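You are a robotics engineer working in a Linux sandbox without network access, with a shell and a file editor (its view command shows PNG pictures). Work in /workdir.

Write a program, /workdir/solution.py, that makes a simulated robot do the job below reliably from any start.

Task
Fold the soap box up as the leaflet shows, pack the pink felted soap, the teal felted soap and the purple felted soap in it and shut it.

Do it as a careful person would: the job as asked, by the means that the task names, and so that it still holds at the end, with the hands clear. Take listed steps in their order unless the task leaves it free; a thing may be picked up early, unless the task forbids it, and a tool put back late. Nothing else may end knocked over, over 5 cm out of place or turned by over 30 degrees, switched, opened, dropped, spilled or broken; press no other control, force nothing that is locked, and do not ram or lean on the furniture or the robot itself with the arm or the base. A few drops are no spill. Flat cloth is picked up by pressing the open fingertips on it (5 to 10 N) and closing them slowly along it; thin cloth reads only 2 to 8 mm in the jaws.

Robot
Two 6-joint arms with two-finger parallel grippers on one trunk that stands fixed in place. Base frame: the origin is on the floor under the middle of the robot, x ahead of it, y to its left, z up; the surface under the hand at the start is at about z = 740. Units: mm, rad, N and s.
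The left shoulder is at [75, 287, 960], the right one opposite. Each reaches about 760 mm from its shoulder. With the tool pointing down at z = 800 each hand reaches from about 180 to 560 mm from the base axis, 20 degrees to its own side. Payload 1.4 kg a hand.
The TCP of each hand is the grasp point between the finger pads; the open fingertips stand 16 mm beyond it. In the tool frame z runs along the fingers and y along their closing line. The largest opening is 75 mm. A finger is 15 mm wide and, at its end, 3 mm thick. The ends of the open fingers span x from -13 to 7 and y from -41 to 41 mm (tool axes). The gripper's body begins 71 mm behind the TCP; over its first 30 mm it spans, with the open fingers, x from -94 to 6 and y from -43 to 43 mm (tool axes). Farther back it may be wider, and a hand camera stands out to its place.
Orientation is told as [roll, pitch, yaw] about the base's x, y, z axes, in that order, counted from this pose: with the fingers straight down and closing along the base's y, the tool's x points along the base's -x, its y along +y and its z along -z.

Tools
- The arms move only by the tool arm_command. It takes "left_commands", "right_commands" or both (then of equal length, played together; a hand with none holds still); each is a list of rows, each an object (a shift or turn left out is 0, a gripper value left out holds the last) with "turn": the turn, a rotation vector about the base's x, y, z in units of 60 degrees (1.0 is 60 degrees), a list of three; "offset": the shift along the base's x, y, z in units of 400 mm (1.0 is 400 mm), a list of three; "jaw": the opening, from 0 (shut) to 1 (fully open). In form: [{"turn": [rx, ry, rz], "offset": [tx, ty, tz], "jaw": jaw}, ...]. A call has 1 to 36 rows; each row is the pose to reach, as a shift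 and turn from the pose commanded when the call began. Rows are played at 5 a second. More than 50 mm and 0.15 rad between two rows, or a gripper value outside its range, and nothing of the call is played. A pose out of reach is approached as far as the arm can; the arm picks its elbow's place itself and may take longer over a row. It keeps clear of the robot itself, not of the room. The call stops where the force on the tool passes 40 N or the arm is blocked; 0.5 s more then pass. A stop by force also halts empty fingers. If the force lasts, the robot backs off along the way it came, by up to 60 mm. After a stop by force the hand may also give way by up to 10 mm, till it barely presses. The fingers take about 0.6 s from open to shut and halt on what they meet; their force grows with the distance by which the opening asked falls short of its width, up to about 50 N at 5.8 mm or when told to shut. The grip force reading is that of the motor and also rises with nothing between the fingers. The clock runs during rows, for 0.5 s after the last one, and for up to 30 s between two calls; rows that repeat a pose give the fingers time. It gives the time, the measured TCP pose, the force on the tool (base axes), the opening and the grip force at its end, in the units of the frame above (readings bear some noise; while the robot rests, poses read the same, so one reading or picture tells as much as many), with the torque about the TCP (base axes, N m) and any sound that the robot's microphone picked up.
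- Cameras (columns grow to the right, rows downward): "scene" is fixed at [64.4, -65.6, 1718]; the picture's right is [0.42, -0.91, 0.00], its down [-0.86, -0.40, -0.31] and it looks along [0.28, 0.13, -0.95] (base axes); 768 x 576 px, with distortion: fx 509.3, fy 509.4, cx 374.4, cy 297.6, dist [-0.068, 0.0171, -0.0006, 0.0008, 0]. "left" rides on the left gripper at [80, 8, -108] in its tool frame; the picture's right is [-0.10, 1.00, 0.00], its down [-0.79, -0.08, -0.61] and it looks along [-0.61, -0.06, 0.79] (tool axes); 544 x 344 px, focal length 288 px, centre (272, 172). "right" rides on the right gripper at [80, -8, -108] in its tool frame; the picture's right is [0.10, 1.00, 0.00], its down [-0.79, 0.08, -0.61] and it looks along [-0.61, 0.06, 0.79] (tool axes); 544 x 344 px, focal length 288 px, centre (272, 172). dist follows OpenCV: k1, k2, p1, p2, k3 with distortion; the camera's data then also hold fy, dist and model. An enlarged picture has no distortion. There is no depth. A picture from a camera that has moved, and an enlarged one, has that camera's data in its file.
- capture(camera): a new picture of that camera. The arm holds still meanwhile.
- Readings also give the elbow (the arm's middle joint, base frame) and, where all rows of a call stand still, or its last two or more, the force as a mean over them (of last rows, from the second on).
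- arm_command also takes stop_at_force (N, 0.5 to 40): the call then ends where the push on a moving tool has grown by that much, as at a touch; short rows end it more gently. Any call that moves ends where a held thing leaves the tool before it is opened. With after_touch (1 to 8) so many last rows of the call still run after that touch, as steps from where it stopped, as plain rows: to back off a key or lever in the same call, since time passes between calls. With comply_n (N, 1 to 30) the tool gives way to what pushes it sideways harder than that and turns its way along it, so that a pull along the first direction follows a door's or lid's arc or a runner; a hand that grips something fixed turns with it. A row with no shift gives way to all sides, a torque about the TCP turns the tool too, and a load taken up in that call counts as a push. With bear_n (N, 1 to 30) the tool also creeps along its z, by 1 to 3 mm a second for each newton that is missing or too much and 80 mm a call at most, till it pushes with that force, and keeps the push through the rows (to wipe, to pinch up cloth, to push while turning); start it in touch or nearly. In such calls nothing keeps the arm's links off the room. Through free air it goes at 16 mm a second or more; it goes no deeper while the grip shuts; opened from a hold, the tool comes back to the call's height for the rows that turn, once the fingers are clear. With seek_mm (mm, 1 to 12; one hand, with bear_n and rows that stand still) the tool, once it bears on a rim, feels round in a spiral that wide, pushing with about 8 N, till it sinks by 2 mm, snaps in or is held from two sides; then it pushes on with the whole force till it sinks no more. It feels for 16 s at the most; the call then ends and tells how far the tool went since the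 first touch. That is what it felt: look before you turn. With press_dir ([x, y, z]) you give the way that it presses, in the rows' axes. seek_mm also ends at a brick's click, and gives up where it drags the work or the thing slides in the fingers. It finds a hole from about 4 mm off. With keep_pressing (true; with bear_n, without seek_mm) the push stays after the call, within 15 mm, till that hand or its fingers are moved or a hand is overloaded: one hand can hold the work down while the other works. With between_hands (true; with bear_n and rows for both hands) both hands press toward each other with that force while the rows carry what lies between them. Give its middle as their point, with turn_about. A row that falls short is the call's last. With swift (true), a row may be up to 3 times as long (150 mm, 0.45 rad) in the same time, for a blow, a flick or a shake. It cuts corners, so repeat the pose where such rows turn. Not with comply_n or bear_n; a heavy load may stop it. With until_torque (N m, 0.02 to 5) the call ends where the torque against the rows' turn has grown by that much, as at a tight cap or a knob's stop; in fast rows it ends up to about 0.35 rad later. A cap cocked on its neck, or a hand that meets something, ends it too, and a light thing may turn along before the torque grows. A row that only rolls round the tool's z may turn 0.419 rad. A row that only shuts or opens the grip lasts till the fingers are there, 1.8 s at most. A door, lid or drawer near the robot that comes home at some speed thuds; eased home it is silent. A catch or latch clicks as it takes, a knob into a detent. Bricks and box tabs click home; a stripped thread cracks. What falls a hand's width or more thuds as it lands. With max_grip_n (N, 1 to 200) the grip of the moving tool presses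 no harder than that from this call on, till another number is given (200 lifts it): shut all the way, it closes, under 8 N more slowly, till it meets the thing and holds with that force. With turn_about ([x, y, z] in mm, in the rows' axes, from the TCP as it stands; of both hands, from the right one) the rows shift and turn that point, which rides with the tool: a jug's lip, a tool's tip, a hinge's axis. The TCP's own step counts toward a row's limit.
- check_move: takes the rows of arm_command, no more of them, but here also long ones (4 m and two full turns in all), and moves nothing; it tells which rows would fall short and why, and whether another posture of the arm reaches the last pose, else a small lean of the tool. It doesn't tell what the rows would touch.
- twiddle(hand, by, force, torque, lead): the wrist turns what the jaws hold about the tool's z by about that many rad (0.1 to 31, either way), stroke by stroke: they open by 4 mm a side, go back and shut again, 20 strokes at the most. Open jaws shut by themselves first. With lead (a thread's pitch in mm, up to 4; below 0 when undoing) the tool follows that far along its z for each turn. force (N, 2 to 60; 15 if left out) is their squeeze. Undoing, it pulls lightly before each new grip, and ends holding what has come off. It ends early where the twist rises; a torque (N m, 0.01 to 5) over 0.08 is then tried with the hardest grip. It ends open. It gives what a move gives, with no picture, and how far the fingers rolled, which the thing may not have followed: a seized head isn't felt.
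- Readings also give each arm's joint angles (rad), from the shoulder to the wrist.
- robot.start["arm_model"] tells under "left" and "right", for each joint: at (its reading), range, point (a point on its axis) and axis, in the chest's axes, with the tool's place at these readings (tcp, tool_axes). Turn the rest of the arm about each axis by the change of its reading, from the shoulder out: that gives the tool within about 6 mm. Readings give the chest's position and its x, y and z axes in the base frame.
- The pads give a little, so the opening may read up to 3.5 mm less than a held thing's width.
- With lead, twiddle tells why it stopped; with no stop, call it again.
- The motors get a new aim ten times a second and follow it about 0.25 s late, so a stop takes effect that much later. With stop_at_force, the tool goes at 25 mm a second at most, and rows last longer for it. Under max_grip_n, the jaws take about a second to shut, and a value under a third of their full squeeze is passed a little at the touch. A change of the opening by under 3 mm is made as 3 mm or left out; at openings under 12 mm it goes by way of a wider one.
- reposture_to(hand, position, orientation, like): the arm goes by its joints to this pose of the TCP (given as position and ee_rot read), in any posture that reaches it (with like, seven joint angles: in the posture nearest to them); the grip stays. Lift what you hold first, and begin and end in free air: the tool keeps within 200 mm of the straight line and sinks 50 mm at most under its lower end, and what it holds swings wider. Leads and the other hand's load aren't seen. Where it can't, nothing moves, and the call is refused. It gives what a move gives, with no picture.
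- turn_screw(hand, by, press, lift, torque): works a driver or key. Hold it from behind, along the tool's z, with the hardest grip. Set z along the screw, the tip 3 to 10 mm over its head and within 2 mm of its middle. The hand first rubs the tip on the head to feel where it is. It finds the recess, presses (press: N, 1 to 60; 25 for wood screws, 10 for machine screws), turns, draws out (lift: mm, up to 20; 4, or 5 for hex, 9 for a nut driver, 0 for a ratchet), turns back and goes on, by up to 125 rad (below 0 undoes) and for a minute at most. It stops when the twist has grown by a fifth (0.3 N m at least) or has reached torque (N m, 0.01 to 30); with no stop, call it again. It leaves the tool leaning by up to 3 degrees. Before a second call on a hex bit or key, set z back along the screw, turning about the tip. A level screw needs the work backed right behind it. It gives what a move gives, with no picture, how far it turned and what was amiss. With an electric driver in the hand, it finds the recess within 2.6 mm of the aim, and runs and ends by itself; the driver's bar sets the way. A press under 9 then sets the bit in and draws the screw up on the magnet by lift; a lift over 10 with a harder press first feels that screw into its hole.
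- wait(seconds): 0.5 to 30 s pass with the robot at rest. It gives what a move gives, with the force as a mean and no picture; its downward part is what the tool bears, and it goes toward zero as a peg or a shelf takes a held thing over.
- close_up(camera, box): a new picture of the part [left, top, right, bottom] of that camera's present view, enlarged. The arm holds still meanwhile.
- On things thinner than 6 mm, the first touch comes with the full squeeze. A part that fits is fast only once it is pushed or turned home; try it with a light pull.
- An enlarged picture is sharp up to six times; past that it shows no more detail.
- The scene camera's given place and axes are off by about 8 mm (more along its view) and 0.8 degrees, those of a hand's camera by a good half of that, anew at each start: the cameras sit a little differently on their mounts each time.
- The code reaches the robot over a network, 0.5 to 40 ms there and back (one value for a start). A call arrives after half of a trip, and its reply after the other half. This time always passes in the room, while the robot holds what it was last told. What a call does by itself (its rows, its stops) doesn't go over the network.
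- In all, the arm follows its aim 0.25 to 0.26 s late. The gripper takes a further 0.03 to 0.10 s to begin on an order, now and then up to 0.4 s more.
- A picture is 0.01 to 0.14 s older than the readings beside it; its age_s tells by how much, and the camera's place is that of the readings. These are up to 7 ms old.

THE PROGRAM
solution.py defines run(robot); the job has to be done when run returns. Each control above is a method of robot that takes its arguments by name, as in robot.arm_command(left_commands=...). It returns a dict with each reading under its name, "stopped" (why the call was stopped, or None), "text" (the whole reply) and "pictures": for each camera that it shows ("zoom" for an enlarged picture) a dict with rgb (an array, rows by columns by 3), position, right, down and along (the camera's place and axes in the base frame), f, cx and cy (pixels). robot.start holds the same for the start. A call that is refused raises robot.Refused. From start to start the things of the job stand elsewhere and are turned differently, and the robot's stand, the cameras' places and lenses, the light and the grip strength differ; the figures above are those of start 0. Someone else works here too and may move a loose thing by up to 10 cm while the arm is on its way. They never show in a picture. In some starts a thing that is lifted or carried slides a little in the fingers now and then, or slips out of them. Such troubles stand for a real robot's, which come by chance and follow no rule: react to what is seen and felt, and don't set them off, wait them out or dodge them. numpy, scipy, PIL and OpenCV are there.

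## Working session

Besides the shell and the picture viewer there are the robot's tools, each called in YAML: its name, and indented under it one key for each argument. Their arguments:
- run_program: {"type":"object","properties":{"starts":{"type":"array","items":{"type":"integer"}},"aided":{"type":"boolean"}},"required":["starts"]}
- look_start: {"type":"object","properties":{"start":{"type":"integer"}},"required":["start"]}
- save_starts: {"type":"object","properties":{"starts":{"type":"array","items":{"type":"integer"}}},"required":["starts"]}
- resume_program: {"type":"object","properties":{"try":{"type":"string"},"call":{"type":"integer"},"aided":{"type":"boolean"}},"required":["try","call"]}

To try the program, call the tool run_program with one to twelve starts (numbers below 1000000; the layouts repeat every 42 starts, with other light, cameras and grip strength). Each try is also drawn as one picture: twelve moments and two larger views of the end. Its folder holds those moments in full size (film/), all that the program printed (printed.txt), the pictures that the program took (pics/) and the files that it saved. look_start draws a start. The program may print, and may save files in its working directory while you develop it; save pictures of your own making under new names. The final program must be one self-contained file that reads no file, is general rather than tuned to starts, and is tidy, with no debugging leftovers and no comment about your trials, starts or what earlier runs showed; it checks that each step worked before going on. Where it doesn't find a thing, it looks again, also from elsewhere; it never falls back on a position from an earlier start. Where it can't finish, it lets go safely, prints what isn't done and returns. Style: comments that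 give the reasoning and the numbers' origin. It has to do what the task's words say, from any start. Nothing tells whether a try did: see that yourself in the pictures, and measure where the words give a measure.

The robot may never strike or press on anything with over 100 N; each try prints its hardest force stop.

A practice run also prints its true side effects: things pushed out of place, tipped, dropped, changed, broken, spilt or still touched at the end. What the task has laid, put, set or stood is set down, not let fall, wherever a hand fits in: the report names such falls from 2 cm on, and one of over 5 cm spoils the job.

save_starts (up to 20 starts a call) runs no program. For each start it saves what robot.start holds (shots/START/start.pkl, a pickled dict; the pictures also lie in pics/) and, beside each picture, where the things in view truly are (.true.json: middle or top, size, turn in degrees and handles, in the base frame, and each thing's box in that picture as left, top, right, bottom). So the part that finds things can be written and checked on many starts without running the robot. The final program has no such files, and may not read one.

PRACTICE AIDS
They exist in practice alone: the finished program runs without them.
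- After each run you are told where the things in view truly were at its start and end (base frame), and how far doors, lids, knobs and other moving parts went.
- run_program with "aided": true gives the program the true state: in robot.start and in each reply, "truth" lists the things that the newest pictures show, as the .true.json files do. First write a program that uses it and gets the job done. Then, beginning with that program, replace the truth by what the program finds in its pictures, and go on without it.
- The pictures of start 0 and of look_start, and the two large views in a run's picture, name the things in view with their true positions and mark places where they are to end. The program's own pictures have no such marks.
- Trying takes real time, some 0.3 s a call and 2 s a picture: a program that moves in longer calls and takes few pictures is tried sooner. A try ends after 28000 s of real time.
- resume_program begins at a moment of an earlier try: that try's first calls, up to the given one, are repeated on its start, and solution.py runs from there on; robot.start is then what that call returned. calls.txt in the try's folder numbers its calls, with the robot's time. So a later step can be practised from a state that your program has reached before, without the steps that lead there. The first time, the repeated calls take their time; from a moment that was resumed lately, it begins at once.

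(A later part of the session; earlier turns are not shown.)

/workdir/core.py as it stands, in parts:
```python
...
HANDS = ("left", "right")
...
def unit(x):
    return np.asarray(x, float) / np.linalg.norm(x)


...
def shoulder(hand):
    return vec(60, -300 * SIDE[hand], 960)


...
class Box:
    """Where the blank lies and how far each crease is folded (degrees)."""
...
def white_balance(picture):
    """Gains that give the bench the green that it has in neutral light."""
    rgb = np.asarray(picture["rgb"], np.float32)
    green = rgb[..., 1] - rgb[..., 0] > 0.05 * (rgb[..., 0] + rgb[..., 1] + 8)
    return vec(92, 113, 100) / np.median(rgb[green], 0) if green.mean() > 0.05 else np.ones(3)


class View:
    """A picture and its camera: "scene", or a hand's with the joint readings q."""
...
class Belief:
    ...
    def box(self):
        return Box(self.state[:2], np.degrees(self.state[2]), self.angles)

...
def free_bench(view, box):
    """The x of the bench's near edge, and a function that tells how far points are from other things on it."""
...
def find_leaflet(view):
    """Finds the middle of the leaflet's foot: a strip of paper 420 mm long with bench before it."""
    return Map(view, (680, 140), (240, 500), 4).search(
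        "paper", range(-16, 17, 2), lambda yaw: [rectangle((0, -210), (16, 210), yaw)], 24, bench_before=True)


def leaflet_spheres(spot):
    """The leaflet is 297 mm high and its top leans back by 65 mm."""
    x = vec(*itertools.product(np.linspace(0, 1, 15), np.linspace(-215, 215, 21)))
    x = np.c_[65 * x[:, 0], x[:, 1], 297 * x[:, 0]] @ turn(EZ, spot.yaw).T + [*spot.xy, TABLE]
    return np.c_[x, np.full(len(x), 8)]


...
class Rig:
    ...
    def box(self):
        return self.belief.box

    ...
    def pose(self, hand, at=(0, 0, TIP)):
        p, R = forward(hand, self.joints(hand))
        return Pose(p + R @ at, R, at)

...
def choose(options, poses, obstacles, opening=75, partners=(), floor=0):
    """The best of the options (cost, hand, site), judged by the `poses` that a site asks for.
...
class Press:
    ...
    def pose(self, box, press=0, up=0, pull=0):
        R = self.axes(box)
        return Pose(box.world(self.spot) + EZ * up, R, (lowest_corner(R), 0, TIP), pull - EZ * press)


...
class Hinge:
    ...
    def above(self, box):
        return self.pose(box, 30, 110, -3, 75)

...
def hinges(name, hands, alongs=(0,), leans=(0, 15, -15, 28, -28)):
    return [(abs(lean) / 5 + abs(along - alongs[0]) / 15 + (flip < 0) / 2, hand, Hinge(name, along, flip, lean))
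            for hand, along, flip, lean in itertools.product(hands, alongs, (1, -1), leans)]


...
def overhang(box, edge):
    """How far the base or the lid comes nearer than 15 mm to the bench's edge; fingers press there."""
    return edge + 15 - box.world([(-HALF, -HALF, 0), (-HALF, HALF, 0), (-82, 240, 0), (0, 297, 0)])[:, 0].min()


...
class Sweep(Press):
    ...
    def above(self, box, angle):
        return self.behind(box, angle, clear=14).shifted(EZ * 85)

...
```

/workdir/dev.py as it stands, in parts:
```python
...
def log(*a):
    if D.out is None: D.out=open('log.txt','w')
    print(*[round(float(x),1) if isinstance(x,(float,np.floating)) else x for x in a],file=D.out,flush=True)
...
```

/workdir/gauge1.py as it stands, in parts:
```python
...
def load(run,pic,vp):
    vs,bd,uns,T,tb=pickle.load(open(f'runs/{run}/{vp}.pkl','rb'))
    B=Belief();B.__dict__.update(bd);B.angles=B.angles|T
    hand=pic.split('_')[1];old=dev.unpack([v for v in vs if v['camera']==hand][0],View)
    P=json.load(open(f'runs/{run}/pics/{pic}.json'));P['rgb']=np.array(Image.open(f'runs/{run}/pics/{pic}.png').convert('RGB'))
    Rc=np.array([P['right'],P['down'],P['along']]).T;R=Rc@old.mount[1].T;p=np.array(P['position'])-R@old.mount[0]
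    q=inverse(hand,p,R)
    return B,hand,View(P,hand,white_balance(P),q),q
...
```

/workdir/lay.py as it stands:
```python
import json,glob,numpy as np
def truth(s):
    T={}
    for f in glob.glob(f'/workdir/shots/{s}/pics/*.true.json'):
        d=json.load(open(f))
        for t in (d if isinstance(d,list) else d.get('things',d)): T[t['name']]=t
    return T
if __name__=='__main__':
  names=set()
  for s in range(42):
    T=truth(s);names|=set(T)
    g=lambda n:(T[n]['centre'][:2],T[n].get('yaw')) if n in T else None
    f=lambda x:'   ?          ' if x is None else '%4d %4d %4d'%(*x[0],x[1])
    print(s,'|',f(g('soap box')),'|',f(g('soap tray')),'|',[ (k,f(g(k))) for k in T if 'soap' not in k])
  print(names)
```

```bash
cd /workdir; grep -h -E "near=|far=" runs/04[6-9]*/log.txt runs/05[0-8]*/log.txt | grep -v seen | cut -c1-140 | head -50; sed -n '/def flatten/,/^def [a-z_]*(/p' g2.py
```

```text
374  [383.0, 194.0, 741.0] -6.0 0 front=75.5 top=3.5 inner=45.0 far=75.1 FFE=85.0 FBE=-3.4 near=73.9 NFE=84.7 NBE=74.4
376  [383.0, 194.0, 741.0] -6.0 0 front=91.6 top=5.0 inner=49.9 far=75.3 FFE=94.9 FBE=-3.4 near=74.8 NFE=94.7 NBE=74.4
378  [383.0, 194.0, 741.0] -6.0 0 front=94.1 top=7.7 inner=59.3 far=75.3 FFE=105.8 FBE=-3.4 near=75.0 NFE=105.4 NBE=74.4
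380  [383.0, 194.0, 741.0] -6.0 0 front=94.3 top=9.3 inner=67.0 far=75.0 FFE=107.4 FBE=-3.4 near=75.2 NFE=106.7 NBE=74.4
382  [383.0, 195.0, 741.0] -6.0 0 front=94.7 top=10.5 inner=67.9 far=75.7 FFE=108.6 FBE=-3.4 near=75.7 NFE=108.2 NBE=74.4
384  [383.0, 195.0, 741.0] -6.0 0 front=94.7 top=12.5 inner=68.3 far=76.4 FFE=110.1 FBE=-3.4 near=76.5 NFE=109.9 NBE=74.4
386  [383.0, 195.0, 741.0] -6.0 0 front=94.9 top=13.6 inner=67.6 far=76.6 FFE=111.6 FBE=-3.4 near=76.7 NFE=111.0 NBE=74.4
388  [383.0, 195.0, 741.0] -6.0 0 front=95.1 top=14.4 inner=67.3 far=76.7 FFE=113.1 FBE=-3.4 near=76.9 NFE=111.6 NBE=74.4
390  [383.0, 195.0, 741.0] -6.0 0 front=95.5 top=14.6 inner=67.7 far=76.7 FFE=119.1 FBE=-3.4 near=76.6 NFE=116.5 NBE=74.4
392  [383.0, 195.0, 741.0] -6.0 0 front=95.7 top=14.3 inner=68.4 far=76.4 FFE=119.6 FBE=-3.4 near=76.5 NFE=118.6 NBE=74.4
398 rolled [383.0, 194.0, 742.0] -6.0 0 front=54.0 top=1.4 inner=37.8 far=76.6 FFE=78.1 FBE=-3.4 near=76.5 NFE=78.0 NBE=74.4
344  [383.0, 195.0, 742.0] -7.0 0 top=1.2 inner=29.3 far=75.7 FFE=71.8 FBE=-3.4 near=73.9 NFE=71.1 NBE=74.4
356  [400.0, 195.0, 741.0] -5.0 0 top=1.2 inner=29.2 far=75.7 FFE=71.8 FBE=-3.4 near=92.1 NFE=71.0 NBE=74.4
364 nudged [402.0, 195.0, 742.0] -5.0 0 top=1.2 inner=29.1 far=75.7 FFE=71.8 FBE=-3.4 near=85.4 NFE=71.0 NBE=74.4
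368  [402.0, 195.0, 742.0] -5.0 0 top=1.2 inner=29.1 far=75.7 FFE=71.8 FBE=-3.4 near=85.4 NFE=71.0 NBE=74.4
380  [391.0, 197.0, 741.0] -6.0 0 top=1.1 inner=29.1 far=92.1 FFE=71.8 FBE=-3.4 near=85.2 NFE=71.0 NBE=74.3
388 nudged [385.0, 198.0, 742.0] -6.0 0 top=1.1 inner=29.1 far=84.8 FFE=71.8 FBE=-3.4 near=85.1 NFE=71.0 NBE=74.3
392  [385.0, 198.0, 742.0] -6.0 0 top=1.1 inner=29.1 far=84.8 FFE=71.8 FBE=-3.4 near=85.1 NFE=71.0 NBE=74.3
408  [386.0, 197.0, 741.0] -6.0 0 top=6.3 inner=74.8 far=84.8 FFE=71.8 FBE=-3.4 near=85.1 NFE=71.0 NBE=74.3
410  [386.0, 197.0, 741.0] -6.0 0 front=43.4 top=4.2 inner=42.6 far=79.4 FFE=75.8 FBE=-3.4 near=78.9 NFE=75.3 NBE=74.3
413  [386.0, 197.0, 741.0] -6.0 0 front=79.0 top=-1.9 inner=14.4 far=77.0 FFE=86.5 FBE=-3.4 near=76.8 NFE=86.5 NBE=74.3
418 lifted [386.0, 197.0, 741.0] -6.0 0 front=43.3 top=1.5 inner=36.8 far=77.0 FFE=73.5 FBE=-3.4 near=76.8 NFE=73.3 NBE=74.3
422  [386.0, 197.0, 741.0] -6.0 0 front=76.2 top=3.2 inner=43.1 far=75.9 FFE=85.4 FBE=-3.4 near=75.8 NFE=85.4 NBE=74.3
424  [386.0, 197.0, 741.0] -6.0 0 front=91.0 top=5.1 inner=50.5 far=76.0 FFE=92.2 FBE=-3.4 near=76.0 NFE=92.3 NBE=74.3
426  [386.0, 197.0, 741.0] -6.0 0 front=91.0 top=5.7 inner=58.8 far=76.6 FFE=92.4 FBE=-3.4 near=76.6 NFE=92.4 NBE=74.3
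428  [386.0, 197.0, 741.0] -6.0 0 front=91.1 top=7.0 inner=75.8 far=77.7 FFE=93.0 FBE=-3.4 near=77.7 NFE=93.0 NBE=74.3
430  [386.0, 197.0, 741.0] -6.0 0 front=91.0 top=8.2 inner=84.0 far=78.6 FFE=92.9 FBE=-3.4 near=78.6 NFE=92.9 NBE=74.3
432  [386.0, 197.0, 741.0] -6.0 0 front=91.0 top=7.7 inner=91.7 far=79.6 FFE=92.3 FBE=-3.4 near=79.6 NFE=92.3 NBE=74.3
434  [386.0, 197.0, 741.0] -6.0 0 front=90.8 top=6.6 inner=96.8 far=80.2 FFE=91.5 FBE=-3.4 near=80.2 NFE=91.5 NBE=74.3
436  [386.0, 197.0, 741.0] -6.0 0 front=90.8 top=6.5 inner=102.2 far=80.7 FFE=91.0 FBE=-3.4 near=80.7 NFE=91.0 NBE=74.3
438  [386.0, 197.0, 741.0] -6.0 0 front=90.7 top=6.6 inner=107.4 far=81.5 FFE=90.8 FBE=-3.4 near=81.5 NFE=90.8 NBE=74.3
440  [386.0, 197.0, 741.0] -6.0 0 front=90.7 top=6.6 inner=114.0 far=82.8 FFE=90.7 FBE=-3.4 near=82.8 NFE=90.7 NBE=74.3
423  [386.0, 197.0, 741.0] -6.0 0 front=91.0 top=5.8 inner=58.7 far=76.5 FFE=92.2 FBE=-3.4 near=76.5 NFE=92.2 NBE=74.3
425  [386.0, 197.0, 741.0] -6.0 0 front=90.9 top=7.4 inner=75.7 far=77.6 FFE=92.0 FBE=-3.4 near=77.6 NFE=92.0 NBE=74.3
427  [386.0, 197.0, 741.0] -6.0 0 front=90.9 top=8.9 inner=77.9 far=78.0 FFE=92.1 FBE=-3.4 near=78.0 NFE=92.2 NBE=74.3
429  [386.0, 197.0, 741.0] -6.0 0 front=90.9 top=10.6 inner=85.4 far=79.0 FFE=92.0 FBE=-3.4 near=79.0 NFE=92.0 NBE=74.3
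431  [386.0, 197.0, 741.0] -6.0 0 front=90.7 top=10.7 inner=92.0 far=79.8 FFE=91.4 FBE=-3.4 near=79.8 NFE=91.4 NBE=74.3
433  [386.0, 197.0, 741.0] -6.0 0 front=90.7 top=11.7 inner=96.2 far=80.5 FFE=91.3 FBE=-3.4 near=80.5 NFE=91.3 NBE=74.3
435  [386.0, 197.0, 741.0] -6.0 0 front=90.7 top=14.3 inner=102.7 far=81.7 FFE=91.2 FBE=-3.4 near=81.7 NFE=91.2 NBE=74.3
437  [386.0, 197.0, 741.0] -6.0 0 front=90.6 top=14.8 inner=106.9 far=82.4 FFE=91.0 FBE=-3.4 near=82.4 NFE=91.0 NBE=74.3
439  [386.0, 197.0, 741.0] -6.0 0 front=90.6 top=18.9 inner=113.2 far=83.7 FFE=90.9 FBE=-3.4 near=83.7 NFE=90.9 NBE=74.3
441  [386.0, 197.0, 741.0] -6.0 0 front=90.6 top=24.8 inner=115.0 far=84.8 FFE=90.9 FBE=-3.4 near=84.8 NFE=90.9 NBE=74.3
443  [386.0, 197.0, 741.0] -6.0 0 front=89.6 top=33.2 inner=117.7 far=85.7 FFE=89.6 FBE=-3.4 near=85.7 NFE=89.6 NBE=74.3
447  [385.0, 193.0, 742.0] -6.0 0 front=90.5 top=46.0 inner=122.7 far=87.4 FFE=89.9 FBE=-3.4 near=87.4 NFE=89.9 NBE=74.3
453 rolled [379.0, 191.0, 742.0] -8.0 0 front=51.4 top=22.7 inner=70.6 far=84.4 FFE=82.9 FBE=-3.4 near=85.0 NFE=83.4 NBE=74.3
423  [386.0, 197.0, 741.0] -6.0 0 front=90.9 top=5.9 inner=60.0 far=76.6 FFE=91.8 FBE=-3.4 near=76.6 NFE=91.8 NBE=74.3
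425  [386.0, 197.0, 741.0] -6.0 0 front=90.8 top=7.5 inner=77.7 far=77.7 FFE=91.5 FBE=-3.4 near=77.7 NFE=91.5 NBE=74.3
427  [386.0, 197.0, 741.0] -6.0 0 front=90.8 top=9.1 inner=77.8 far=78.0 FFE=91.8 FBE=-3.4 near=78.0 NFE=91.8 NBE=74.3
429  [386.0, 197.0, 741.0] -6.0 0 front=90.8 top=10.5 inner=85.5 far=79.0 FFE=91.8 FBE=-3.4 near=79.0 NFE=91.8 NBE=74.3
431  [386.0, 197.0, 741.0] -6.0 0 front=90.7 top=10.9 inner=92.1 far=79.9 FFE=91.4 FBE=-3.4 near=79.9 NFE=91.4 NBE=74.3
def flatten(rig,h,c,goal,r=32,F=16,L=3):
    B=rig.belief.box;a0=B.angles[c.name];W=c.width;X=min(W+8,65-W*cos(a0));log(' X',X)
    rig.move(h,c.pose(B,X,W+15,4,75),speed=15,jaw=75,max_grip_n=200);rig.move(h,c.pose(B,X,9,4,75),speed=10);rig.settle(h)
    rig.move(h,c.pose(B,X,1.5,4,75),c.pose(B,X,1.5,4,75,4),c.pose(B,X,1.5,4,75,F),speed=4);log(' pressed',tips(rig,h,c))
    ok=rig.move(h,c.pose(B,X,1.5,r,75,F,0,L),rate=3);log(' rolled',tips(rig,h,c))
    w=X*sin(42)/sin(42+r)-2;ws=np.linspace(75,w,int((75-w)/3.05)+1)
    ok=ok and rig.follow(h,[c.pose(B,X,1.5,r,x+2,F,np.interp(x,[w,60],[.3,0]),L) for x in np.r_[ws[1:],w,w]],np.r_[ws,w]);log(' closed',tips(rig,h,c));truth(rig,'',h)
    rho=np.hypot(X-w*cos(r),w*sin(r));e=np.degrees(np.arcsin(rho*sin(180-goal)/w))
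    if ok: ok=rig.move(h,c.pose(B,rho*cos(180-goal)+w*cos(e),1.5,e,w,F+2,.65),rate=2);log(' flat',tips(rig,h,c))
    if ok:
        rig.robot.wait(seconds=8);truth(rig,'',h);rig.move(h,c.pose(B,X+3,1.5,r,w,F,.3),rate=3)
        ws=np.linspace(w,75,9)[1:];rig.follow(h,[c.pose(B,X+3,1.5,r,w,F/2) for w in ws],ws);rig.move(h,c.pose(B,X+3,3,15,75))
    leave(rig,h,c,75)

def crease(rig,name,alongs,r=45):
```

```bash
cd /workdir; grep -E "plan|seen|TEXT" runs/075_start25/log.txt | head -12 | cut -c1-110; awk '$1>=56 && $1<=70' runs/075_start25/trace.txt; echo; grep -E "plan|seen|TEXT" runs/075_start11/log.txt | head -12 | cut -c1-110;  awk '$1>=40 && $1<=56' runs/075_start11/trace.txt; echo; grep -E "plan|seen|TEXT" runs/075_start18/log.txt | head -6 | cut -c1-110;  awk '$1>=27 && $1<=40' runs/075_start18/trace.txt
```

```text
6   seen 374 183 -5   0.99 | (388 188 -5) 
plan the near 33.0 left {'along': 0, 'flip': 1, 'lean': 0}
25   seen 388 190 -5   0.96 | (388 188 -5) 
42   seen 388 190 -5 near=19  0.96 | (388 188 -5) near=20
plan the near 33.0 left {'along': 0, 'flip': 1, 'lean': 0}
58   seen 389 189 -5 near=32  0.96 | (389 188 -5) near=32
plan the near 21.2 left {'along': 0, 'flip': 1, 'lean': 0}
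  TEXT 65 ['stopped in row 1 (left hand): the force on the tool passed its limit at 41 N (the readings are fro
75   seen 390 187 -6 near=72  0.95 | (390 186 -6) near=73
plan the near 43.8 left {'along': 0, 'flip': 1, 'lean': 0}
93   seen 391 186 -5 near=79 NFE=-1 NBE=-3  0.91 | (392 185 -6) NFE=-1 near=80 NBE=-1
plan the near 43.8 left {'along': 0, 'flip': 1, 'lean': 0}
59 stand_up   l goal -76.5  -0.0   9.0 off  -3.1   0.7  -1.6 turn   0.4   0.4  -0.0 F   0.0   0.0   0.0 push  -0.0   0.1   1.0 jaw 58/57.0 0N
64 stand_up   l goal -77.5   0.0   3.0 off  -3.7   0.4   2.7 turn   0.0   0.7  -0.0 F   0.0   0.0  -2.0 push   2.4  -1.7  -9.4 jaw 58/57.0 0N
67 pinch      l goal -90.8  -2.5  28.7 off   1.1  -0.4   0.6 turn   0.1  -0.3  -0.1 F   0.0   0.0   0.0 push  -0.0  -0.0  -0.3 jaw 0/2.1 57N
68 bend       l goal -77.0  -0.0  10.8 off   0.9  -1.4   4.5 turn  -0.7   0.2   0.3 F   0.0   0.0  -2.5 push  -0.8  -0.1  -4.3 jaw 0/2.1 57N
70 bend       l goal -85.1  -0.0  13.7 off   1.9  -2.3   0.9 turn  -0.8  -0.2  -0.1 F   0.0   0.0  -1.0 push  -0.1   0.4  -1.1 jaw 0/1.9 57N

6   seen 550 94 29   0.89 | (545 94 29) 
18   seen 549 94 29   0.88 | (545 94 29) 
plan the near 32.8 left {'along': 0, 'flip': -1, 'lean': 28}
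37   seen 553 82 27   0.95 | (545 94 29) 
54   seen 555 82 28 near=0  0.96 | (547 95 29) 
plan the near 32.8 left {'along': 0, 'flip': -1, 'lean': 28}
71   seen 556 83 28 near=0  0.96 | (549 96 29) 
plan the near 32.8 left {'along': 0, 'flip': -1, 'lean': 28}
88   seen 558 84 28 near=0  0.96 | (550 97 29) 
plan the near 32.8 left {'along': 0, 'flip': -1, 'lean': 28}
105   seen 559 84 28 near=0  0.95 | (551 97 29) 
plan the near 21.1 left {'along': 40, 'flip': -1, 'lean': 28}
43 prise      l goal -86.1   0.0   1.0 off  -0.4   0.2   2.1 turn  -0.1   0.5   0.3 F   0.0   0.0  -4.0 push   0.4  -0.5  -5.2 jaw 64/64.8 0N
44 prise      l goal -86.1   0.0   1.0 off   0.3  -0.1   2.6 turn  -0.3   0.3   0.4 F   0.0   0.0  -4.0 push   0.3  -0.6  -5.2 jaw 52/52.4 2N
45 prise      l goal -90.3  -0.0   1.1 off   4.4   1.2   4.8 turn  -0.4  -0.1   0.8 F   2.0   0.0 -16.0 push   2.0  -1.2 -18.1 jaw 52/52.4 3N
46 prise      l goal -90.3  -0.0   1.1 off   3.5   1.2   4.6 turn  -0.3  -0.0   0.6 F   2.0   0.0 -16.0 push   2.1  -1.2 -18.1 jaw 46/47.9 8N
47 prise      l goal -84.5  -0.0   1.5 off   1.8   0.3   7.0 turn   0.4  -0.1   0.4 F   2.0   0.0 -16.0 push   1.6  -0.7 -17.9 jaw 46/45.2 0N
49 prise      l goal -84.5  -0.0   3.0 off  -0.3  -1.7   1.3 turn  -0.9   0.6   0.0 F   0.0   0.0   0.0 push   0.1   0.1  -0.2 jaw 46/46.4 0N
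50 draw_out   l goal -84.5  -0.0   3.0 off  -2.1  -3.6   4.9 turn  -1.1   0.6  -0.1 F   0.0   0.0   0.0 push   0.4   0.0  -1.3 jaw 60/60.4 0N
51 draw_out   l goal -99.1   5.0  69.2 off   1.8   2.2  -3.5 turn   0.4   0.2   0.3 F   0.0   0.0   0.0 push  -0.3  -0.1   0.8 jaw 60/60.4 0N
55 prise      l goal -76.5   0.0   9.0 off  -1.3   1.5  -1.2 turn   0.2   0.1  -0.0 F   0.0   0.0   0.0 push   0.1  -0.1   0.1 jaw 64/63.0 0N

6   seen 380 223 5   0.99 | (376 223 6) 
plan the near 25.0 left {'along': 0, 'flip': -1, 'lean': 0}
25   seen 371 217 5   0.97 | (376 223 6) 
  TEXT 33 ['stopped in row 1 (left hand): the force on the tool passed its limit at 40 N (the readings are fro
43   seen 373 218 5 near=1  0.98 | (378 224 6) 
plan the near 27.1 left {'along': 0, 'flip': -1, 'lean': 0}
30 prise      l goal -86.1   0.0   1.0 off   0.8  -1.3   3.1 turn  -0.3  -0.2   0.1 F   0.0   0.0  -4.0 push   1.1   0.6  -8.3 jaw 64/63.0 0N
31 prise      l goal -86.1   0.0   1.0 off  -0.9  -0.9   2.1 turn  -0.4   0.2   0.2 F   0.0   0.0  -4.0 push   1.1   0.5  -7.4 jaw 52/52.3 2N
32 prise      l goal -90.3  -0.0   1.1 off  -0.1  -1.3   2.2 turn  -0.5   0.1   0.1 F   2.0  -0.0 -16.0 push   2.9   0.4 -19.3 jaw 52/52.3 2N
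35 prise      l goal -110.7   0.0  19.6 off   1.1  -0.8  -0.1 turn  -0.2  -0.2  -0.1 F   0.0   0.0   0.0 push  -0.2   0.0   0.4 jaw 46/49.1 0N
36 prise      l goal -84.5   0.0   1.5 off  -3.9   2.0   5.0 turn   0.7   1.0   0.2 F   2.0  -0.0 -16.0 push   1.7   0.2 -17.7 jaw 46/48.1 0N
38 prise      l goal -84.5   0.0   3.0 off  -3.2   0.0   3.0 turn   0.2   0.8   0.2 F   0.0   0.0   0.0 push   0.3   0.4  -2.1 jaw 46/49.1 0N
39 draw_out   l goal -84.5   0.0   3.0 off  -8.0   1.2   4.7 turn   0.4   2.0   0.4 F   0.0   0.0   0.0 push   0.7   0.6  -3.0 jaw 60/60.1 0N
40 draw_out   l goal -104.0   0.8  69.7 off   1.6  -0.9   0.2 turn  -0.1  -0.2   0.2 F   0.0   0.0   0.0 push  -0.3   0.2  -0.4 jaw 60/60.1 0N
```

```bash
cd /workdir; f=$(ls runs/075_start7/pics/*right.png | sed -n 2p); g=$(ls runs/075_start0/pics/*left.png | sed -n 2p); python3 -c "
import cv2,numpy as np
cv2.imwrite('tmp/a.png',np.hstack([cv2.imread('$f'),cv2.imread('$g'),cv2.imread('runs/075_start7/pics/000_right.png')]))
a=cv2.imread('$f')[...,::-1];print(a[20::80,40::110].reshape(-1,3).tolist())"
```

```text
[[147, 118, 79], [153, 123, 83], [255, 151, 86], [255, 155, 88], [152, 122, 83], [169, 134, 92], [170, 134, 92], [255, 164, 93], [255, 157, 88], [139, 109, 75], [186, 147, 103], [99, 59, 41], [254, 157, 87], [102, 63, 47], [143, 114, 78], [199, 152, 112], [103, 63, 44], [254, 149, 82], [80, 44, 26], [155, 126, 86], [255, 196, 128], [53, 28, 18], [85, 51, 37], [91, 54, 38], [255, 160, 105]]
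```

View /workdir/tmp/a.png

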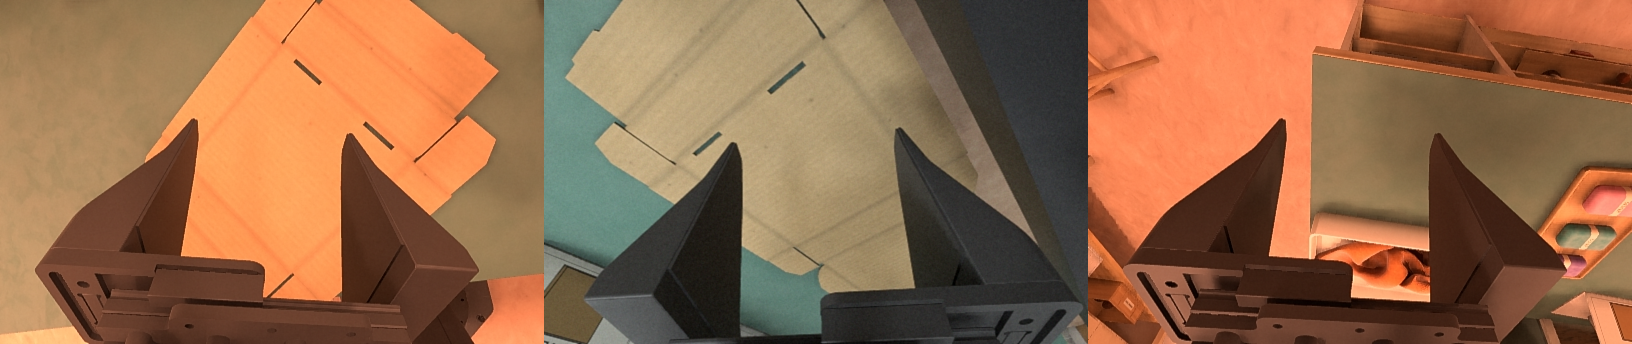

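```bash
cd /workdir; for s in 11 25 3 18; do echo == $s; grep -E "^plan the|seen.*(near|far)=.*\|" runs/075_start$s/log.txt | sed -E "s/.*(left|right) \{'along': (-?[0-9]+), 'flip': (-?1), 'lean': (-?[0-9]+).*/[\1 \2 \3 \4]/; s/^([0-9]+) +seen [-0-9]+ [-0-9]+ [-0-9]+ ((near|far)=[-0-9]+).*/\1:\2/" | tr '\n' ' ' | cut -c1-900; echo; done; awk '$1>=30 && $1<=38' runs/075_start25/trace.txt; grep -E "^(1[5-6][0-9]) " runs/075_start18/trace.txt | grep -E "slide|hold"
```

```text
== 11
[left 0 -1 28] 54:near=0 [left 0 -1 28] 71:near=0 [left 0 -1 28] 88:near=0 [left 0 -1 28] 105:near=0 [left 40 -1 28] 125:near=2 [left 0 -1 28] 150:near=1 [left 40 -1 28] 170:near=1 [left 40 -1 28] 186:near=1 [left 40 -1 28] 202:near=1 [left 0 -1 28] 244:near=2 [left 0 -1 28] 264:near=2 [left 0 -1 28] 281:near=2 [left 0 -1 28] 298:near=2 [left 0 -1 28] 315:near=7 [left 40 -1 28] 330:near=6 [left 0 -1 28] 350:near=21 [left 0 -1 28] 364:near=32 [left 0 -1 28] 407:near=32 [left 0 -1 28] 425:near=71 [left 0 -1 15] 446:near=79 [left 0 -1 15] 

== 25
[left 0 1 0] 42:near=19 [left 0 1 0] 58:near=32 [left 0 1 0] 75:near=72 [left 0 1 0] 93:near=79 [left 0 1 0] 111:near=80 [left 0 1 0] 128:near=85 [left 0 1 0] 147:far=12 [left 0 1 0] 164:far=28 [left 0 1 0] 179:far=72 [left 0 1 0] 197:far=79 [left 0 1 0] 215:far=82 [left 0 1 0] 233:far=81 [left 0 1 0] 259:far=84 [left 0 1 0] 306:far=82 [left 0 1 0] 324:far=82 [left 0 1 0] 375:far=82 [left 0 1 0] 422:far=82 [left 0 1 0] 468:far=81 [left 0 1 0] 519:far=83 [left 0 1 0] 564:far=82 [left 0 1 0] 611:far=82 [left 0 1 0] 685:far=83 [left 0 1 0] 732:far=82 [left 0 1 0] 779:far=82 

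== 3
[left 0 -1 0] 42:near=21 [left 0 -1 0] 59:near=30 [left 0 -1 0] 73:near=72 [left 0 -1 0] 91:near=79 [left 0 -1 0] 109:near=81 [left 0 -1 0] 127:near=82 [left 0 -1 0] 152:near=83 [left 0 -1 0] 170:near=83 [left 0 -1 0] 188:near=83 [left 0 1 -28] 208:far=-0 [left 0 1 -28] 225:far=-0 [left 0 1 -15] 246:far=1 [left 40 1 0] 266:far=21 [left 40 1 0] 281:far=72 [left 0 1 0] 300:far=79 [left 0 1 0] 318:far=80 [left 0 1 0] 336:far=82 [left 0 1 0] 362:far=81 [left 0 1 0] 409:far=82 [left 0 1 0] 427:far=82 [left 0 1 0] 453:far=83 [left 0 1 0] 471:far=82 [left 0 1 0] 489:far=82 [left 0 1 0] 514:far=83 [left 0 1 0] 556:far=83 [left 0 1 0] 577:far=83 [left 0 1 0] 595:far=83 [left 0 1 0] 613:far=83 

== 18
[left 0 -1 0] 43:near=1 [left 0 -1 0] 59:near=18 [left 0 -1 0] 76:near=31 [left 0 1 0] 94:near=73 [left 0 1 0] 112:near=79 [left 0 1 0] 130:near=85 [left 0 1 0] 148:near=84 [left 0 1 -15] [left 0 1 -15] [left 0 1 -15] [left 0 1 -15] [left 0 1 -15] 

31 prise      l goal -86.1   0.0   1.0 off   1.3  -0.0   2.9 turn  -0.1  -0.0   0.0 F   0.0   0.0  -4.0 push   1.0  -1.1  -8.6 jaw 64/62.8 0N
32 prise      l goal -86.1   0.0   1.0 off  -0.4  -0.2   2.4 turn  -0.2   0.2  -0.1 F   0.0   0.0  -4.0 push   1.1  -1.0  -8.4 jaw 52/52.0 2N
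33 prise      l goal -90.3  -0.0   1.1 off   1.0   0.6   2.7 turn  -0.3   0.0   0.2 F   2.0   0.0 -16.0 push   3.0  -1.3 -20.6 jaw 52/52.0 2N
34 prise      l goal -90.3  -0.0   1.1 off  -1.0  -0.4   2.5 turn  -0.3   0.3  -0.0 F   2.0   0.0 -16.0 push   3.1  -1.0 -20.6 jaw 46/48.4 13N
35 prise      l goal -84.5   0.0   1.5 off  -1.2   1.3   7.4 turn   0.0   0.6   0.1 F   2.0   0.0 -16.0 push   1.1  -0.9 -19.4 jaw 46/46.6 4N
37 prise      l goal -84.5   0.0   3.0 off  -2.8  -1.1   3.5 turn  -0.7   0.9  -0.4 F   0.0   0.0   0.0 push   0.1  -0.2  -2.3 jaw 46/46.0 0N
38 draw_out   l goal -84.5   0.0   3.0 off  -8.5  -0.6   5.9 turn  -0.5   2.2  -0.3 F   0.0   0.0   0.0 push   0.5  -0.5  -3.8 jaw 60/60.0 0N
156 hold_down  r goal   0.0 -20.0   9.5 off  -0.3  -0.4   0.4 turn  -0.3   0.2  -0.1 F   0.0   0.0   0.0 push   0.1   0.2  -0.2 jaw 0/0.0 38N
157 hold_down  r goal   0.0 -20.0   1.5 off  -1.9   2.2   2.1 turn   0.9   0.4   0.4 F   0.0   0.0 -10.0 push   0.2  -0.2 -10.2 jaw 0/0.0 38N
159 hold_down  l goal   0.0 215.0   9.5 off  -1.0   1.9   0.2 turn   0.0   0.4  -0.1 F   0.0   0.0   0.0 push   0.2  -0.4  -0.1 jaw 0/0.0 40N
159 hold_down  r goal   0.0 -20.0   1.5 off  -1.9   1.4   1.4 turn   0.8   0.5   0.3 F   0.0   0.0 -10.0 push   0.2  -0.1 -10.2 jaw 0/0.0 38N
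164 hold_down  l goal   0.0 215.0   1.5 off   1.7   0.7   1.5 turn  -0.1  -0.4  -0.1 F   0.0   0.0 -10.0 push  -0.0  -0.0 -10.8 jaw 0/0.0 40N
164 hold_down  r goal   0.0 -20.0   1.5 off  -1.9   1.4   1.4 turn   0.8   0.5   0.3 F   0.0   0.0 -10.0 push   0.2  -0.1 -10.2 jaw 0/0.0 38N
165 slide      r goal -54.2 -36.6   1.5 off   7.8  -1.6   1.7 turn  -0.2  -1.2  -0.9 F   0.0   0.0 -10.0 push  -0.6   0.7 -10.4 jaw 0/0.0 38N
165 slide      l goal  -6.2 193.5   1.5 off   1.3   2.0   2.1 turn  -0.2  -0.4   0.3 F   0.0   0.0 -10.0 push   0.1  -0.3 -11.2 jaw 0/0.0 40N
```

```bash
cd /workdir; for s in 18 3 25; do grep -B1 -A2 -E "^slid" runs/075_start$s/log.txt | grep -E "seen|slid" | cut -c1-100 | head -9; done; grep -n "slide\|0.37" g[1-4].py f[12].py | head; grep -E "slide" runs/075_start3/trace.txt | head -4
```

```text
154   seen 388 222 6   0.92 | (397 225 7) 
slid [347.3 199.2] -4.3 for [340. 200.] -6.0
170   seen 370 203 2   0.98 | (378 207 3) 
171   seen 370 203 2   0.98 | (378 207 3) 
175   seen 368 204 2   0.94 | (378 207 3) 
slid [348.6 197.6] -3.0 for [340. 200.] -6.0
195   seen 370 204 2   0.98 | (378 208 3) 
201   seen 368 204 2   0.94 | (378 208 3) 
slid [351.5 200.3] -2.2 for [340. 200.] -6.0
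368   seen 366 139 21   0.86 | (363 139 21) 
slid [387.3 142.1] 12.1 for [385. 140.] -6.0
388   seen 385 140 14   0.93 | (381 140 14) 
520   seen 323 120 10   0.78 | (319 120 10) 
slid [377.5 139.4] 4.2 for [385. 140.] -6.0
538   seen 373 134 6   0.95 | (367 135 5) 
265   seen 343 187 -11   0.65 | (339 187 -10) 
slid [363.9 150.2] -7.7 for [370. 140.] -6.0
285   seen 360 157 -8   0.80 | (358 156 -8) 
334   seen 332 157 -11   0.61 | (328 157 -11) 
slid [362.  143.2] -8.4 for [370. 140.] -6.0
354   seen 354 148 -10   0.86 | (352 147 -9) 
381   seen 344 147 -11   0.66 | (340 148 -10) 
slid [359.2 144. ] -7.7 for [370. 140.] -6.0
401   seen 353 147 -9   0.87 | (350 145 -9) 
383 slide      r goal   8.7 -24.0   1.5 off   8.8  -0.9   2.8 turn  -0.5  -2.1  -0.2 F   0.0   0.0 -10.0 push  -0.6   0.3 -10.2 jaw 0/0.0 34N
383 slide      l goal 116.6 184.8   1.5 off -61.9  18.7   0.8 turn   4.4  12.7   2.0 F   0.0   0.0 -10.0 push   3.5  -1.1 -13.5 jaw 0/0.0 37N
533 slide      r goal  58.9  -9.9   1.5 off  -4.0   0.0   4.1 turn  -0.3   0.4   0.1 F   0.0   0.0 -10.0 push   0.8   0.2 -11.6 jaw 0/0.0 35N
533 slide      l goal 122.3 216.4   1.5 off -45.5   3.0   0.4 turn   0.5   9.2   1.9 F   0.0   0.0 -10.0 push   2.7  -0.1 -13.3 jaw 0/0.0 41N
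```

```bash
cd /workdir; cat > map3.py <<'E'
from core import *
import lay,pickle
def plan(box,fix,name,leans,roll=35):
    ex=[(10, 1, -3, 64, 16, 0.15, 2), (2, 1, roll, 50, 16, 0, 2)]
    return choose(hinges(name,HANDS,(0,-30,30,-60,60),leans),lambda h:[h.pose(box,*e) for e in ex]+[h.above(box)],fix)
out=[]
for s in range(42):
    T=lay.truth(s);b=T['soap box'];box=Box(b['centre'][:2],b['yaw'])
    st=pickle.load(open(f'shots/{s}/start.pkl','rb'));P=st['pictures']['scene'];v=View(P,'scene',white_balance(P))
    fix=leaflet_spheres(find_leaflet(v));edge=free_bench(v,box)[0]
    r=[plan(box,fix,n,(0,8,-8)).margin for n in ('near','far')]
    d=0
    if max(r)<0:
        for d in (20,40,60,80,100,120):
            B=Box(box.xy+unit(shoulder('left')[:2]-box.xy)*d,box.yaw)
            if max(plan(B,fix,n,(0,8,-8)).margin for n in ('near','far'))>5: break
        out.append(f'{s}: {box.xy} {box.yaw:.0f} edge {edge:.0f} near {r[0]:.0f} far {r[1]:.0f} pull {d} overhang {overhang(B,edge):.0f}')
    elif r[0]<0: out.append(f'{s}: far only {r[1]:.0f}')
print('\n'.join(out))
E
python3 map3.py
```

```text
0: far only 33
4: far only 29
14: [487.  94.] -12 edge 252 near -1000 far -1000 pull 20 overhang -99
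21: far only 33
```

```bash
cd /workdir; grep -l click runs/0[4-7]*/log.txt | tr '\n' ' '; for r in 051 053; do echo; echo == $r; grep -E "near=|far=|click|FFE|NFE" runs/${r}_start25/log.txt | cut -c1-130 | tail -22; done
```

```text
runs/053_start25/log.txt runs/054_start25/log.txt runs/055_start25/log.txt runs/056_start25/log.txt 
== 051
265 pr (382 190 -7) far=75.7 FFE=72.2 FBE=-3.4 near=73.9 NFE=71.3 NBE=74.8
342  (380 195 -7) front=72.9 top=15.2 inner=4.0 FFE=84.2 NFE=83.8
347 lifted (380 195 -7) front=39.8 top=25.2 inner=15.7 FFE=72.3 NFE=71.5
351  (380 195 -7) front=90.9 top=31.5 inner=18.9 FFE=98.1 near=74.8 NFE=99.0
353  (380 195 -7) front=93.9 top=37.0 inner=23.2 FFE=106.0 near=76.2 NFE=106.0
357  (381 195 -7) top=43.0 inner=30.8 far=78.1 FFE=111.5 near=77.9 NFE=112.0
361  (381 195 -7) front=92.8 top=49.8 inner=40.4 far=83.2 FFE=114.7 near=83.2 NFE=115.2
363  (381 195 -7) front=92.1 top=46.8 inner=47.6 far=84.1 FFE=113.8 near=84.2 NFE=114.3
365  (381 195 -7) top=26.5 inner=75.8 far=84.9 FFE=110.0 near=85.0 NFE=110.5
367  (381 195 -7) front=91.3 top=3.9 inner=102.9 FFE=104.8 NFE=105.2
369  (381 195 -7) front=90.5 top=49.4 inner=122.3 far=87.6 FFE=89.9 near=87.6 NFE=89.9
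379 rolled (380 195 -7) front=59.6 top=32.1 inner=77.6 far=84.6 FFE=84.7 near=85.3 NFE=85.1

== 053
382  (393 192 -9) front=90.5 top=57.3 inner=119.9 far=87.9 FBE=-3.4 near=87.9 NFE=89.9 NBE=74.4
386  (393 192 -9) top=77.1 inner=103.2 far=88.7 near=88.7
  TEXT 393 ['heard: click, click']
394  (393 192 -9) top=92.7 inner=87.9 far=89.5 near=89.5
```

```bash
cd /workdir; ls shots | sort -n | tr '\n' ' '; cat > wb1.py <<'E'
from core import *
import pickle,glob
np.set_printoptions(precision=2)
G=[];S=[];A=[]
for f in glob.glob('shots/*/start.pkl'):
    st=pickle.load(open(f,'rb'))
    for c,P in st['pictures'].items():
        rgb=np.asarray(P['rgb'],np.float32);g=white_balance(P)
        if c=='scene':
            x=cv2.blur(rgb,(5,5))[::4,::4].reshape(-1,3);x=x[x[:,1]>30];r=np.log(x[:,0]/x[:,1])
            S.append([np.log(g[0]/g[1]),np.log(g[2]/g[1]),g[1],*(np.percentile(r,[4,8,15,25])+np.log(g[0]/g[1]))])
        else:
            m=rgb[305:340,150:400].reshape(-1,3).mean(0);A.append([np.log(m[0]/m[1]),np.log(m[2]/m[1]),m[1]])
            if g[0]!=1: m=m*g;G.append([np.log(m[0]/m[1]),np.log(m[2]/m[1]),m[1]])
for X in (G,A,S): print(len(X));print(np.percentile(X,[0,5,25,50,75,95,100],axis=0).T)
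E
python3 wb1.py
```

```text
0 1 2 3 4 5 6 7 8 9 10 11 12 13 14 15 16 17 18 19 20 21 22 23 24 25 26 27 28 29 30 31 32 33 34 35 36 37 38 39 40 41 82
[[-0.02  0.06  0.08  0.09  0.11  0.14  0.16]
 [-0.19 -0.17 -0.13 -0.12 -0.1  -0.06 -0.04]
 [29.64 32.36 39.88 44.85 51.69 74.96 97.03]]
84
[[ -0.03  -0.01   0.04   0.07   0.09   0.14   0.56]
 [ -0.38  -0.19  -0.15  -0.11  -0.08  -0.05   0.  ]
 [ 28.65  36.1   47.4   53.99  64.09  80.35 100.08]]
42
[[-0.05 -0.04 -0.01  0.01  0.03  0.07  0.09]
 [-0.06 -0.05 -0.03  0.    0.03  0.05  0.05]
 [ 0.81  0.84  0.91  1.01  1.08  1.21  1.36]
 [-0.3  -0.27 -0.24 -0.23 -0.23 -0.22 -0.21]
 [-0.29 -0.26 -0.23 -0.22 -0.21 -0.21 -0.2 ]
 [-0.27 -0.24 -0.21 -0.21 -0.2  -0.18 -0.18]
 [-0.2  -0.19 -0.15 -0.12 -0.03  0.    0.02]]
```

save_starts:
  starts: [100,101,102,103,104,105,106,107,108,109,110,111,112,113,114,115,116,117,118,119]

```text
shots/100: start.pkl, pics/000_scene.true.json, pics/000_right.true.json, pics/000_left.true.json
shots/101: start.pkl, pics/000_scene.true.json, pics/000_right.true.json, pics/000_left.true.json
shots/102: start.pkl, pics/000_scene.true.json, pics/000_right.true.json, pics/000_left.true.json
shots/103: start.pkl, pics/000_scene.true.json, pics/000_right.true.json, pics/000_left.true.json
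shots/104: start.pkl, pics/000_scene.true.json, pics/000_right.true.json, pics/000_left.true.json
shots/105: start.pkl, pics/000_scene.true.json, pics/000_right.true.json, pics/000_left.true.json
shots/106: start.pkl, pics/000_scene.true.json, pics/000_right.true.json, pics/000_left.true.json
shots/107: start.pkl, pics/000_scene.true.json, pics/000_right.true.json, pics/000_left.true.json
shots/108: start.pkl, pics/000_scene.true.json, pics/000_right.true.json, pics/000_left.true.json
shots/109: start.pkl, pics/000_scene.true.json, pics/000_right.true.json, pics/000_left.true.json
shots/110: start.pkl, pics/000_scene.true.json, pics/000_right.true.json, pics/000_left.true.json
shots/111: start.pkl, pics/000_scene.true.json, pics/000_right.true.json, pics/000_left.true.json
shots/112: start.pkl, pics/000_scene.true.json, pics/000_right.true.json, pics/000_left.true.json
shots/113: start.pkl, pics/000_scene.true.json, pics/000_right.true.json, pics/000_left.true.json
shots/114: start.pkl, pics/000_scene.true.json, pics/000_right.true.json, pics/000_left.true.json
shots/115: start.pkl, pics/000_scene.true.json, pics/000_right.true.json, pics/000_left.true.json
shots/116: start.pkl, pics/000_scene.true.json, pics/000_right.true.json, pics/000_left.true.json
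shots/117: start.pkl, pics/000_scene.true.json, pics/000_right.true.json, pics/000_left.true.json
shots/118: start.pkl, pics/000_scene.true.json, pics/000_right.true.json, pics/000_left.true.json
shots/119: start.pkl, pics/000_scene.true.json, pics/000_right.true.json, pics/000_left.true.json
```

save_starts:
  starts: [120,121,122,123,124,125,126,127,128,129,130,131,132,133,134,135,136,137,138,139]

```text
shots/120: start.pkl, pics/000_scene.true.json, pics/000_right.true.json, pics/000_left.true.json
shots/121: start.pkl, pics/000_scene.true.json, pics/000_right.true.json, pics/000_left.true.json
shots/122: start.pkl, pics/000_scene.true.json, pics/000_right.true.json, pics/000_left.true.json
shots/123: start.pkl, pics/000_scene.true.json, pics/000_right.true.json, pics/000_left.true.json
shots/124: start.pkl, pics/000_scene.true.json, pics/000_right.true.json, pics/000_left.true.json
shots/125: start.pkl, pics/000_scene.true.json, pics/000_right.true.json, pics/000_left.true.json
shots/126: start.pkl, pics/000_scene.true.json, pics/000_right.true.json, pics/000_left.true.json
shots/127: start.pkl, pics/000_scene.true.json, pics/000_right.true.json, pics/000_left.true.json
shots/128: start.pkl, pics/000_scene.true.json, pics/000_right.true.json, pics/000_left.true.json
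shots/129: start.pkl, pics/000_scene.true.json, pics/000_right.true.json, pics/000_left.true.json
shots/130: start.pkl, pics/000_scene.true.json, pics/000_right.true.json, pics/000_left.true.json
shots/131: start.pkl, pics/000_scene.true.json, pics/000_right.true.json, pics/000_left.true.json
shots/132: start.pkl, pics/000_scene.true.json, pics/000_right.true.json, pics/000_left.true.json
shots/133: start.pkl, pics/000_scene.true.json, pics/000_right.true.json, pics/000_left.true.json
shots/134: start.pkl, pics/000_scene.true.json, pics/000_right.true.json, pics/000_left.true.json
shots/135: start.pkl, pics/000_scene.true.json, pics/000_right.true.json, pics/000_left.true.json
shots/136: start.pkl, pics/000_scene.true.json, pics/000_right.true.json, pics/000_left.true.json
shots/137: start.pkl, pics/000_scene.true.json, pics/000_right.true.json, pics/000_left.true.json
shots/138: start.pkl, pics/000_scene.true.json, pics/000_right.true.json, pics/000_left.true.json
shots/139: start.pkl, pics/000_scene.true.json, pics/000_right.true.json, pics/000_left.true.json
```

save_starts:
  starts: [140,141,142,143,144,145,146,147,148,149,150,151,152,153,154,155,156,157,158,159]

```text
shots/140: start.pkl, pics/000_scene.true.json, pics/000_right.true.json, pics/000_left.true.json
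shots/141: start.pkl, pics/000_scene.true.json, pics/000_right.true.json, pics/000_left.true.json
shots/142: start.pkl, pics/000_scene.true.json, pics/000_right.true.json, pics/000_left.true.json
shots/143: start.pkl, pics/000_scene.true.json, pics/000_right.true.json, pics/000_left.true.json
shots/144: start.pkl, pics/000_scene.true.json, pics/000_right.true.json, pics/000_left.true.json
shots/145: start.pkl, pics/000_scene.true.json, pics/000_right.true.json, pics/000_left.true.json
shots/146: start.pkl, pics/000_scene.true.json, pics/000_right.true.json, pics/000_left.true.json
shots/147: start.pkl, pics/000_scene.true.json, pics/000_right.true.json, pics/000_left.true.json
shots/148: start.pkl, pics/000_scene.true.json, pics/000_right.true.json, pics/000_left.true.json
shots/149: start.pkl, pics/000_scene.true.json, pics/000_right.true.json, pics/000_left.true.json
shots/150: start.pkl, pics/000_scene.true.json, pics/000_right.true.json, pics/000_left.true.json
shots/151: start.pkl, pics/000_scene.true.json, pics/000_right.true.json, pics/000_left.true.json
shots/152: start.pkl, pics/000_scene.true.json, pics/000_right.true.json, pics/000_left.true.json
shots/153: start.pkl, pics/000_scene.true.json, pics/000_right.true.json, pics/000_left.true.json
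shots/154: start.pkl, pics/000_scene.true.json, pics/000_right.true.json, pics/000_left.true.json
shots/155: start.pkl, pics/000_scene.true.json, pics/000_right.true.json, pics/000_left.true.json
shots/156: start.pkl, pics/000_scene.true.json, pics/000_right.true.json, pics/000_left.true.json
shots/157: start.pkl, pics/000_scene.true.json, pics/000_right.true.json, pics/000_left.true.json
shots/158: start.pkl, pics/000_scene.true.json, pics/000_right.true.json, pics/000_left.true.json
shots/159: start.pkl, pics/000_scene.true.json, pics/000_right.true.json, pics/000_left.true.json
```

```bash
cd /workdir; cat > wb2.py <<'E'
import numpy as np,cv2,pickle,glob
R={'scene':[],'hand':[]}
for f in glob.glob('shots/*/start.pkl'):
    st=pickle.load(open(f,'rb'));s=f.split('/')[1]
    for c,P in st['pictures'].items():
        rgb=np.asarray(P['rgb'],np.float32);b=cv2.GaussianBlur(rgb,(0,0),1.2)
        m=(rgb if c=='scene' else rgb[305:340,150:400]).reshape(-1,3).mean(0)
        g=b[...,1];sharp=np.percentile(abs(cv2.Laplacian(g,-1)),99.5)/np.percentile(abs(cv2.Laplacian(cv2.GaussianBlur(g,(0,0),2.5),-1)),99.5)
        R['scene' if c=='scene' else 'hand'].append((s+c[0],rgb,[np.log(m[0]/m[1]),np.log(m[2]/m[1]),np.log(m[1]),np.median(abs(rgb-b)[...,1])/m[1],sharp]))
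I=[]
for k,L in R.items():
    X=np.array([x[2] for x in L]);Z=(X-np.median(X,0))/(1.48*np.median(abs(X-np.median(X,0)),0))
    for i in np.argsort(-abs(Z).max(1))[:4 if k=='scene' else 8]:
        print(L[i][0],np.round(Z[i],1));a=cv2.resize(L[i][1],(400,270),interpolation=cv2.INTER_AREA).astype(np.uint8);cv2.putText(a,L[i][0],(4,16),0,.6,(255,255,0),2);I.append(a[...,::-1])
cv2.imwrite('tmp/a.png',np.vstack([np.hstack(I[i:i+4]) for i in (0,4,8)]))
E
python3 wb2.py
```

```text
35s [-4.3  2.6 -0.5 -0.7  1. ]
146s [ 2.9 -1.7  0.3  0.4  0.1]
20s [ 0.7 -0.3 -2.7  1.6 -0. ]
37s [ 2.3 -1.4 -1.6 -0.7 -0.5]
7r [12.1 -5.6 -0.7 -0.2 -0.3]
120r [ 4.2 -2.2 -1.3  0.2  0.1]
144r [-1.9  0.3 -1.6  3.9 -0.3]
107r [-3.4  2.1 -0.1 -0.6 -0.3]
104l [ 0.4 -0.8  3.2 -0.9  0.6]
31r [-0.8  0.2 -1.9  3.   0.2]
135r [-1.3 -0.5 -0.8  2.9  0.6]
116l [-2.9  2.4  0.5  1.  -0.2]
```

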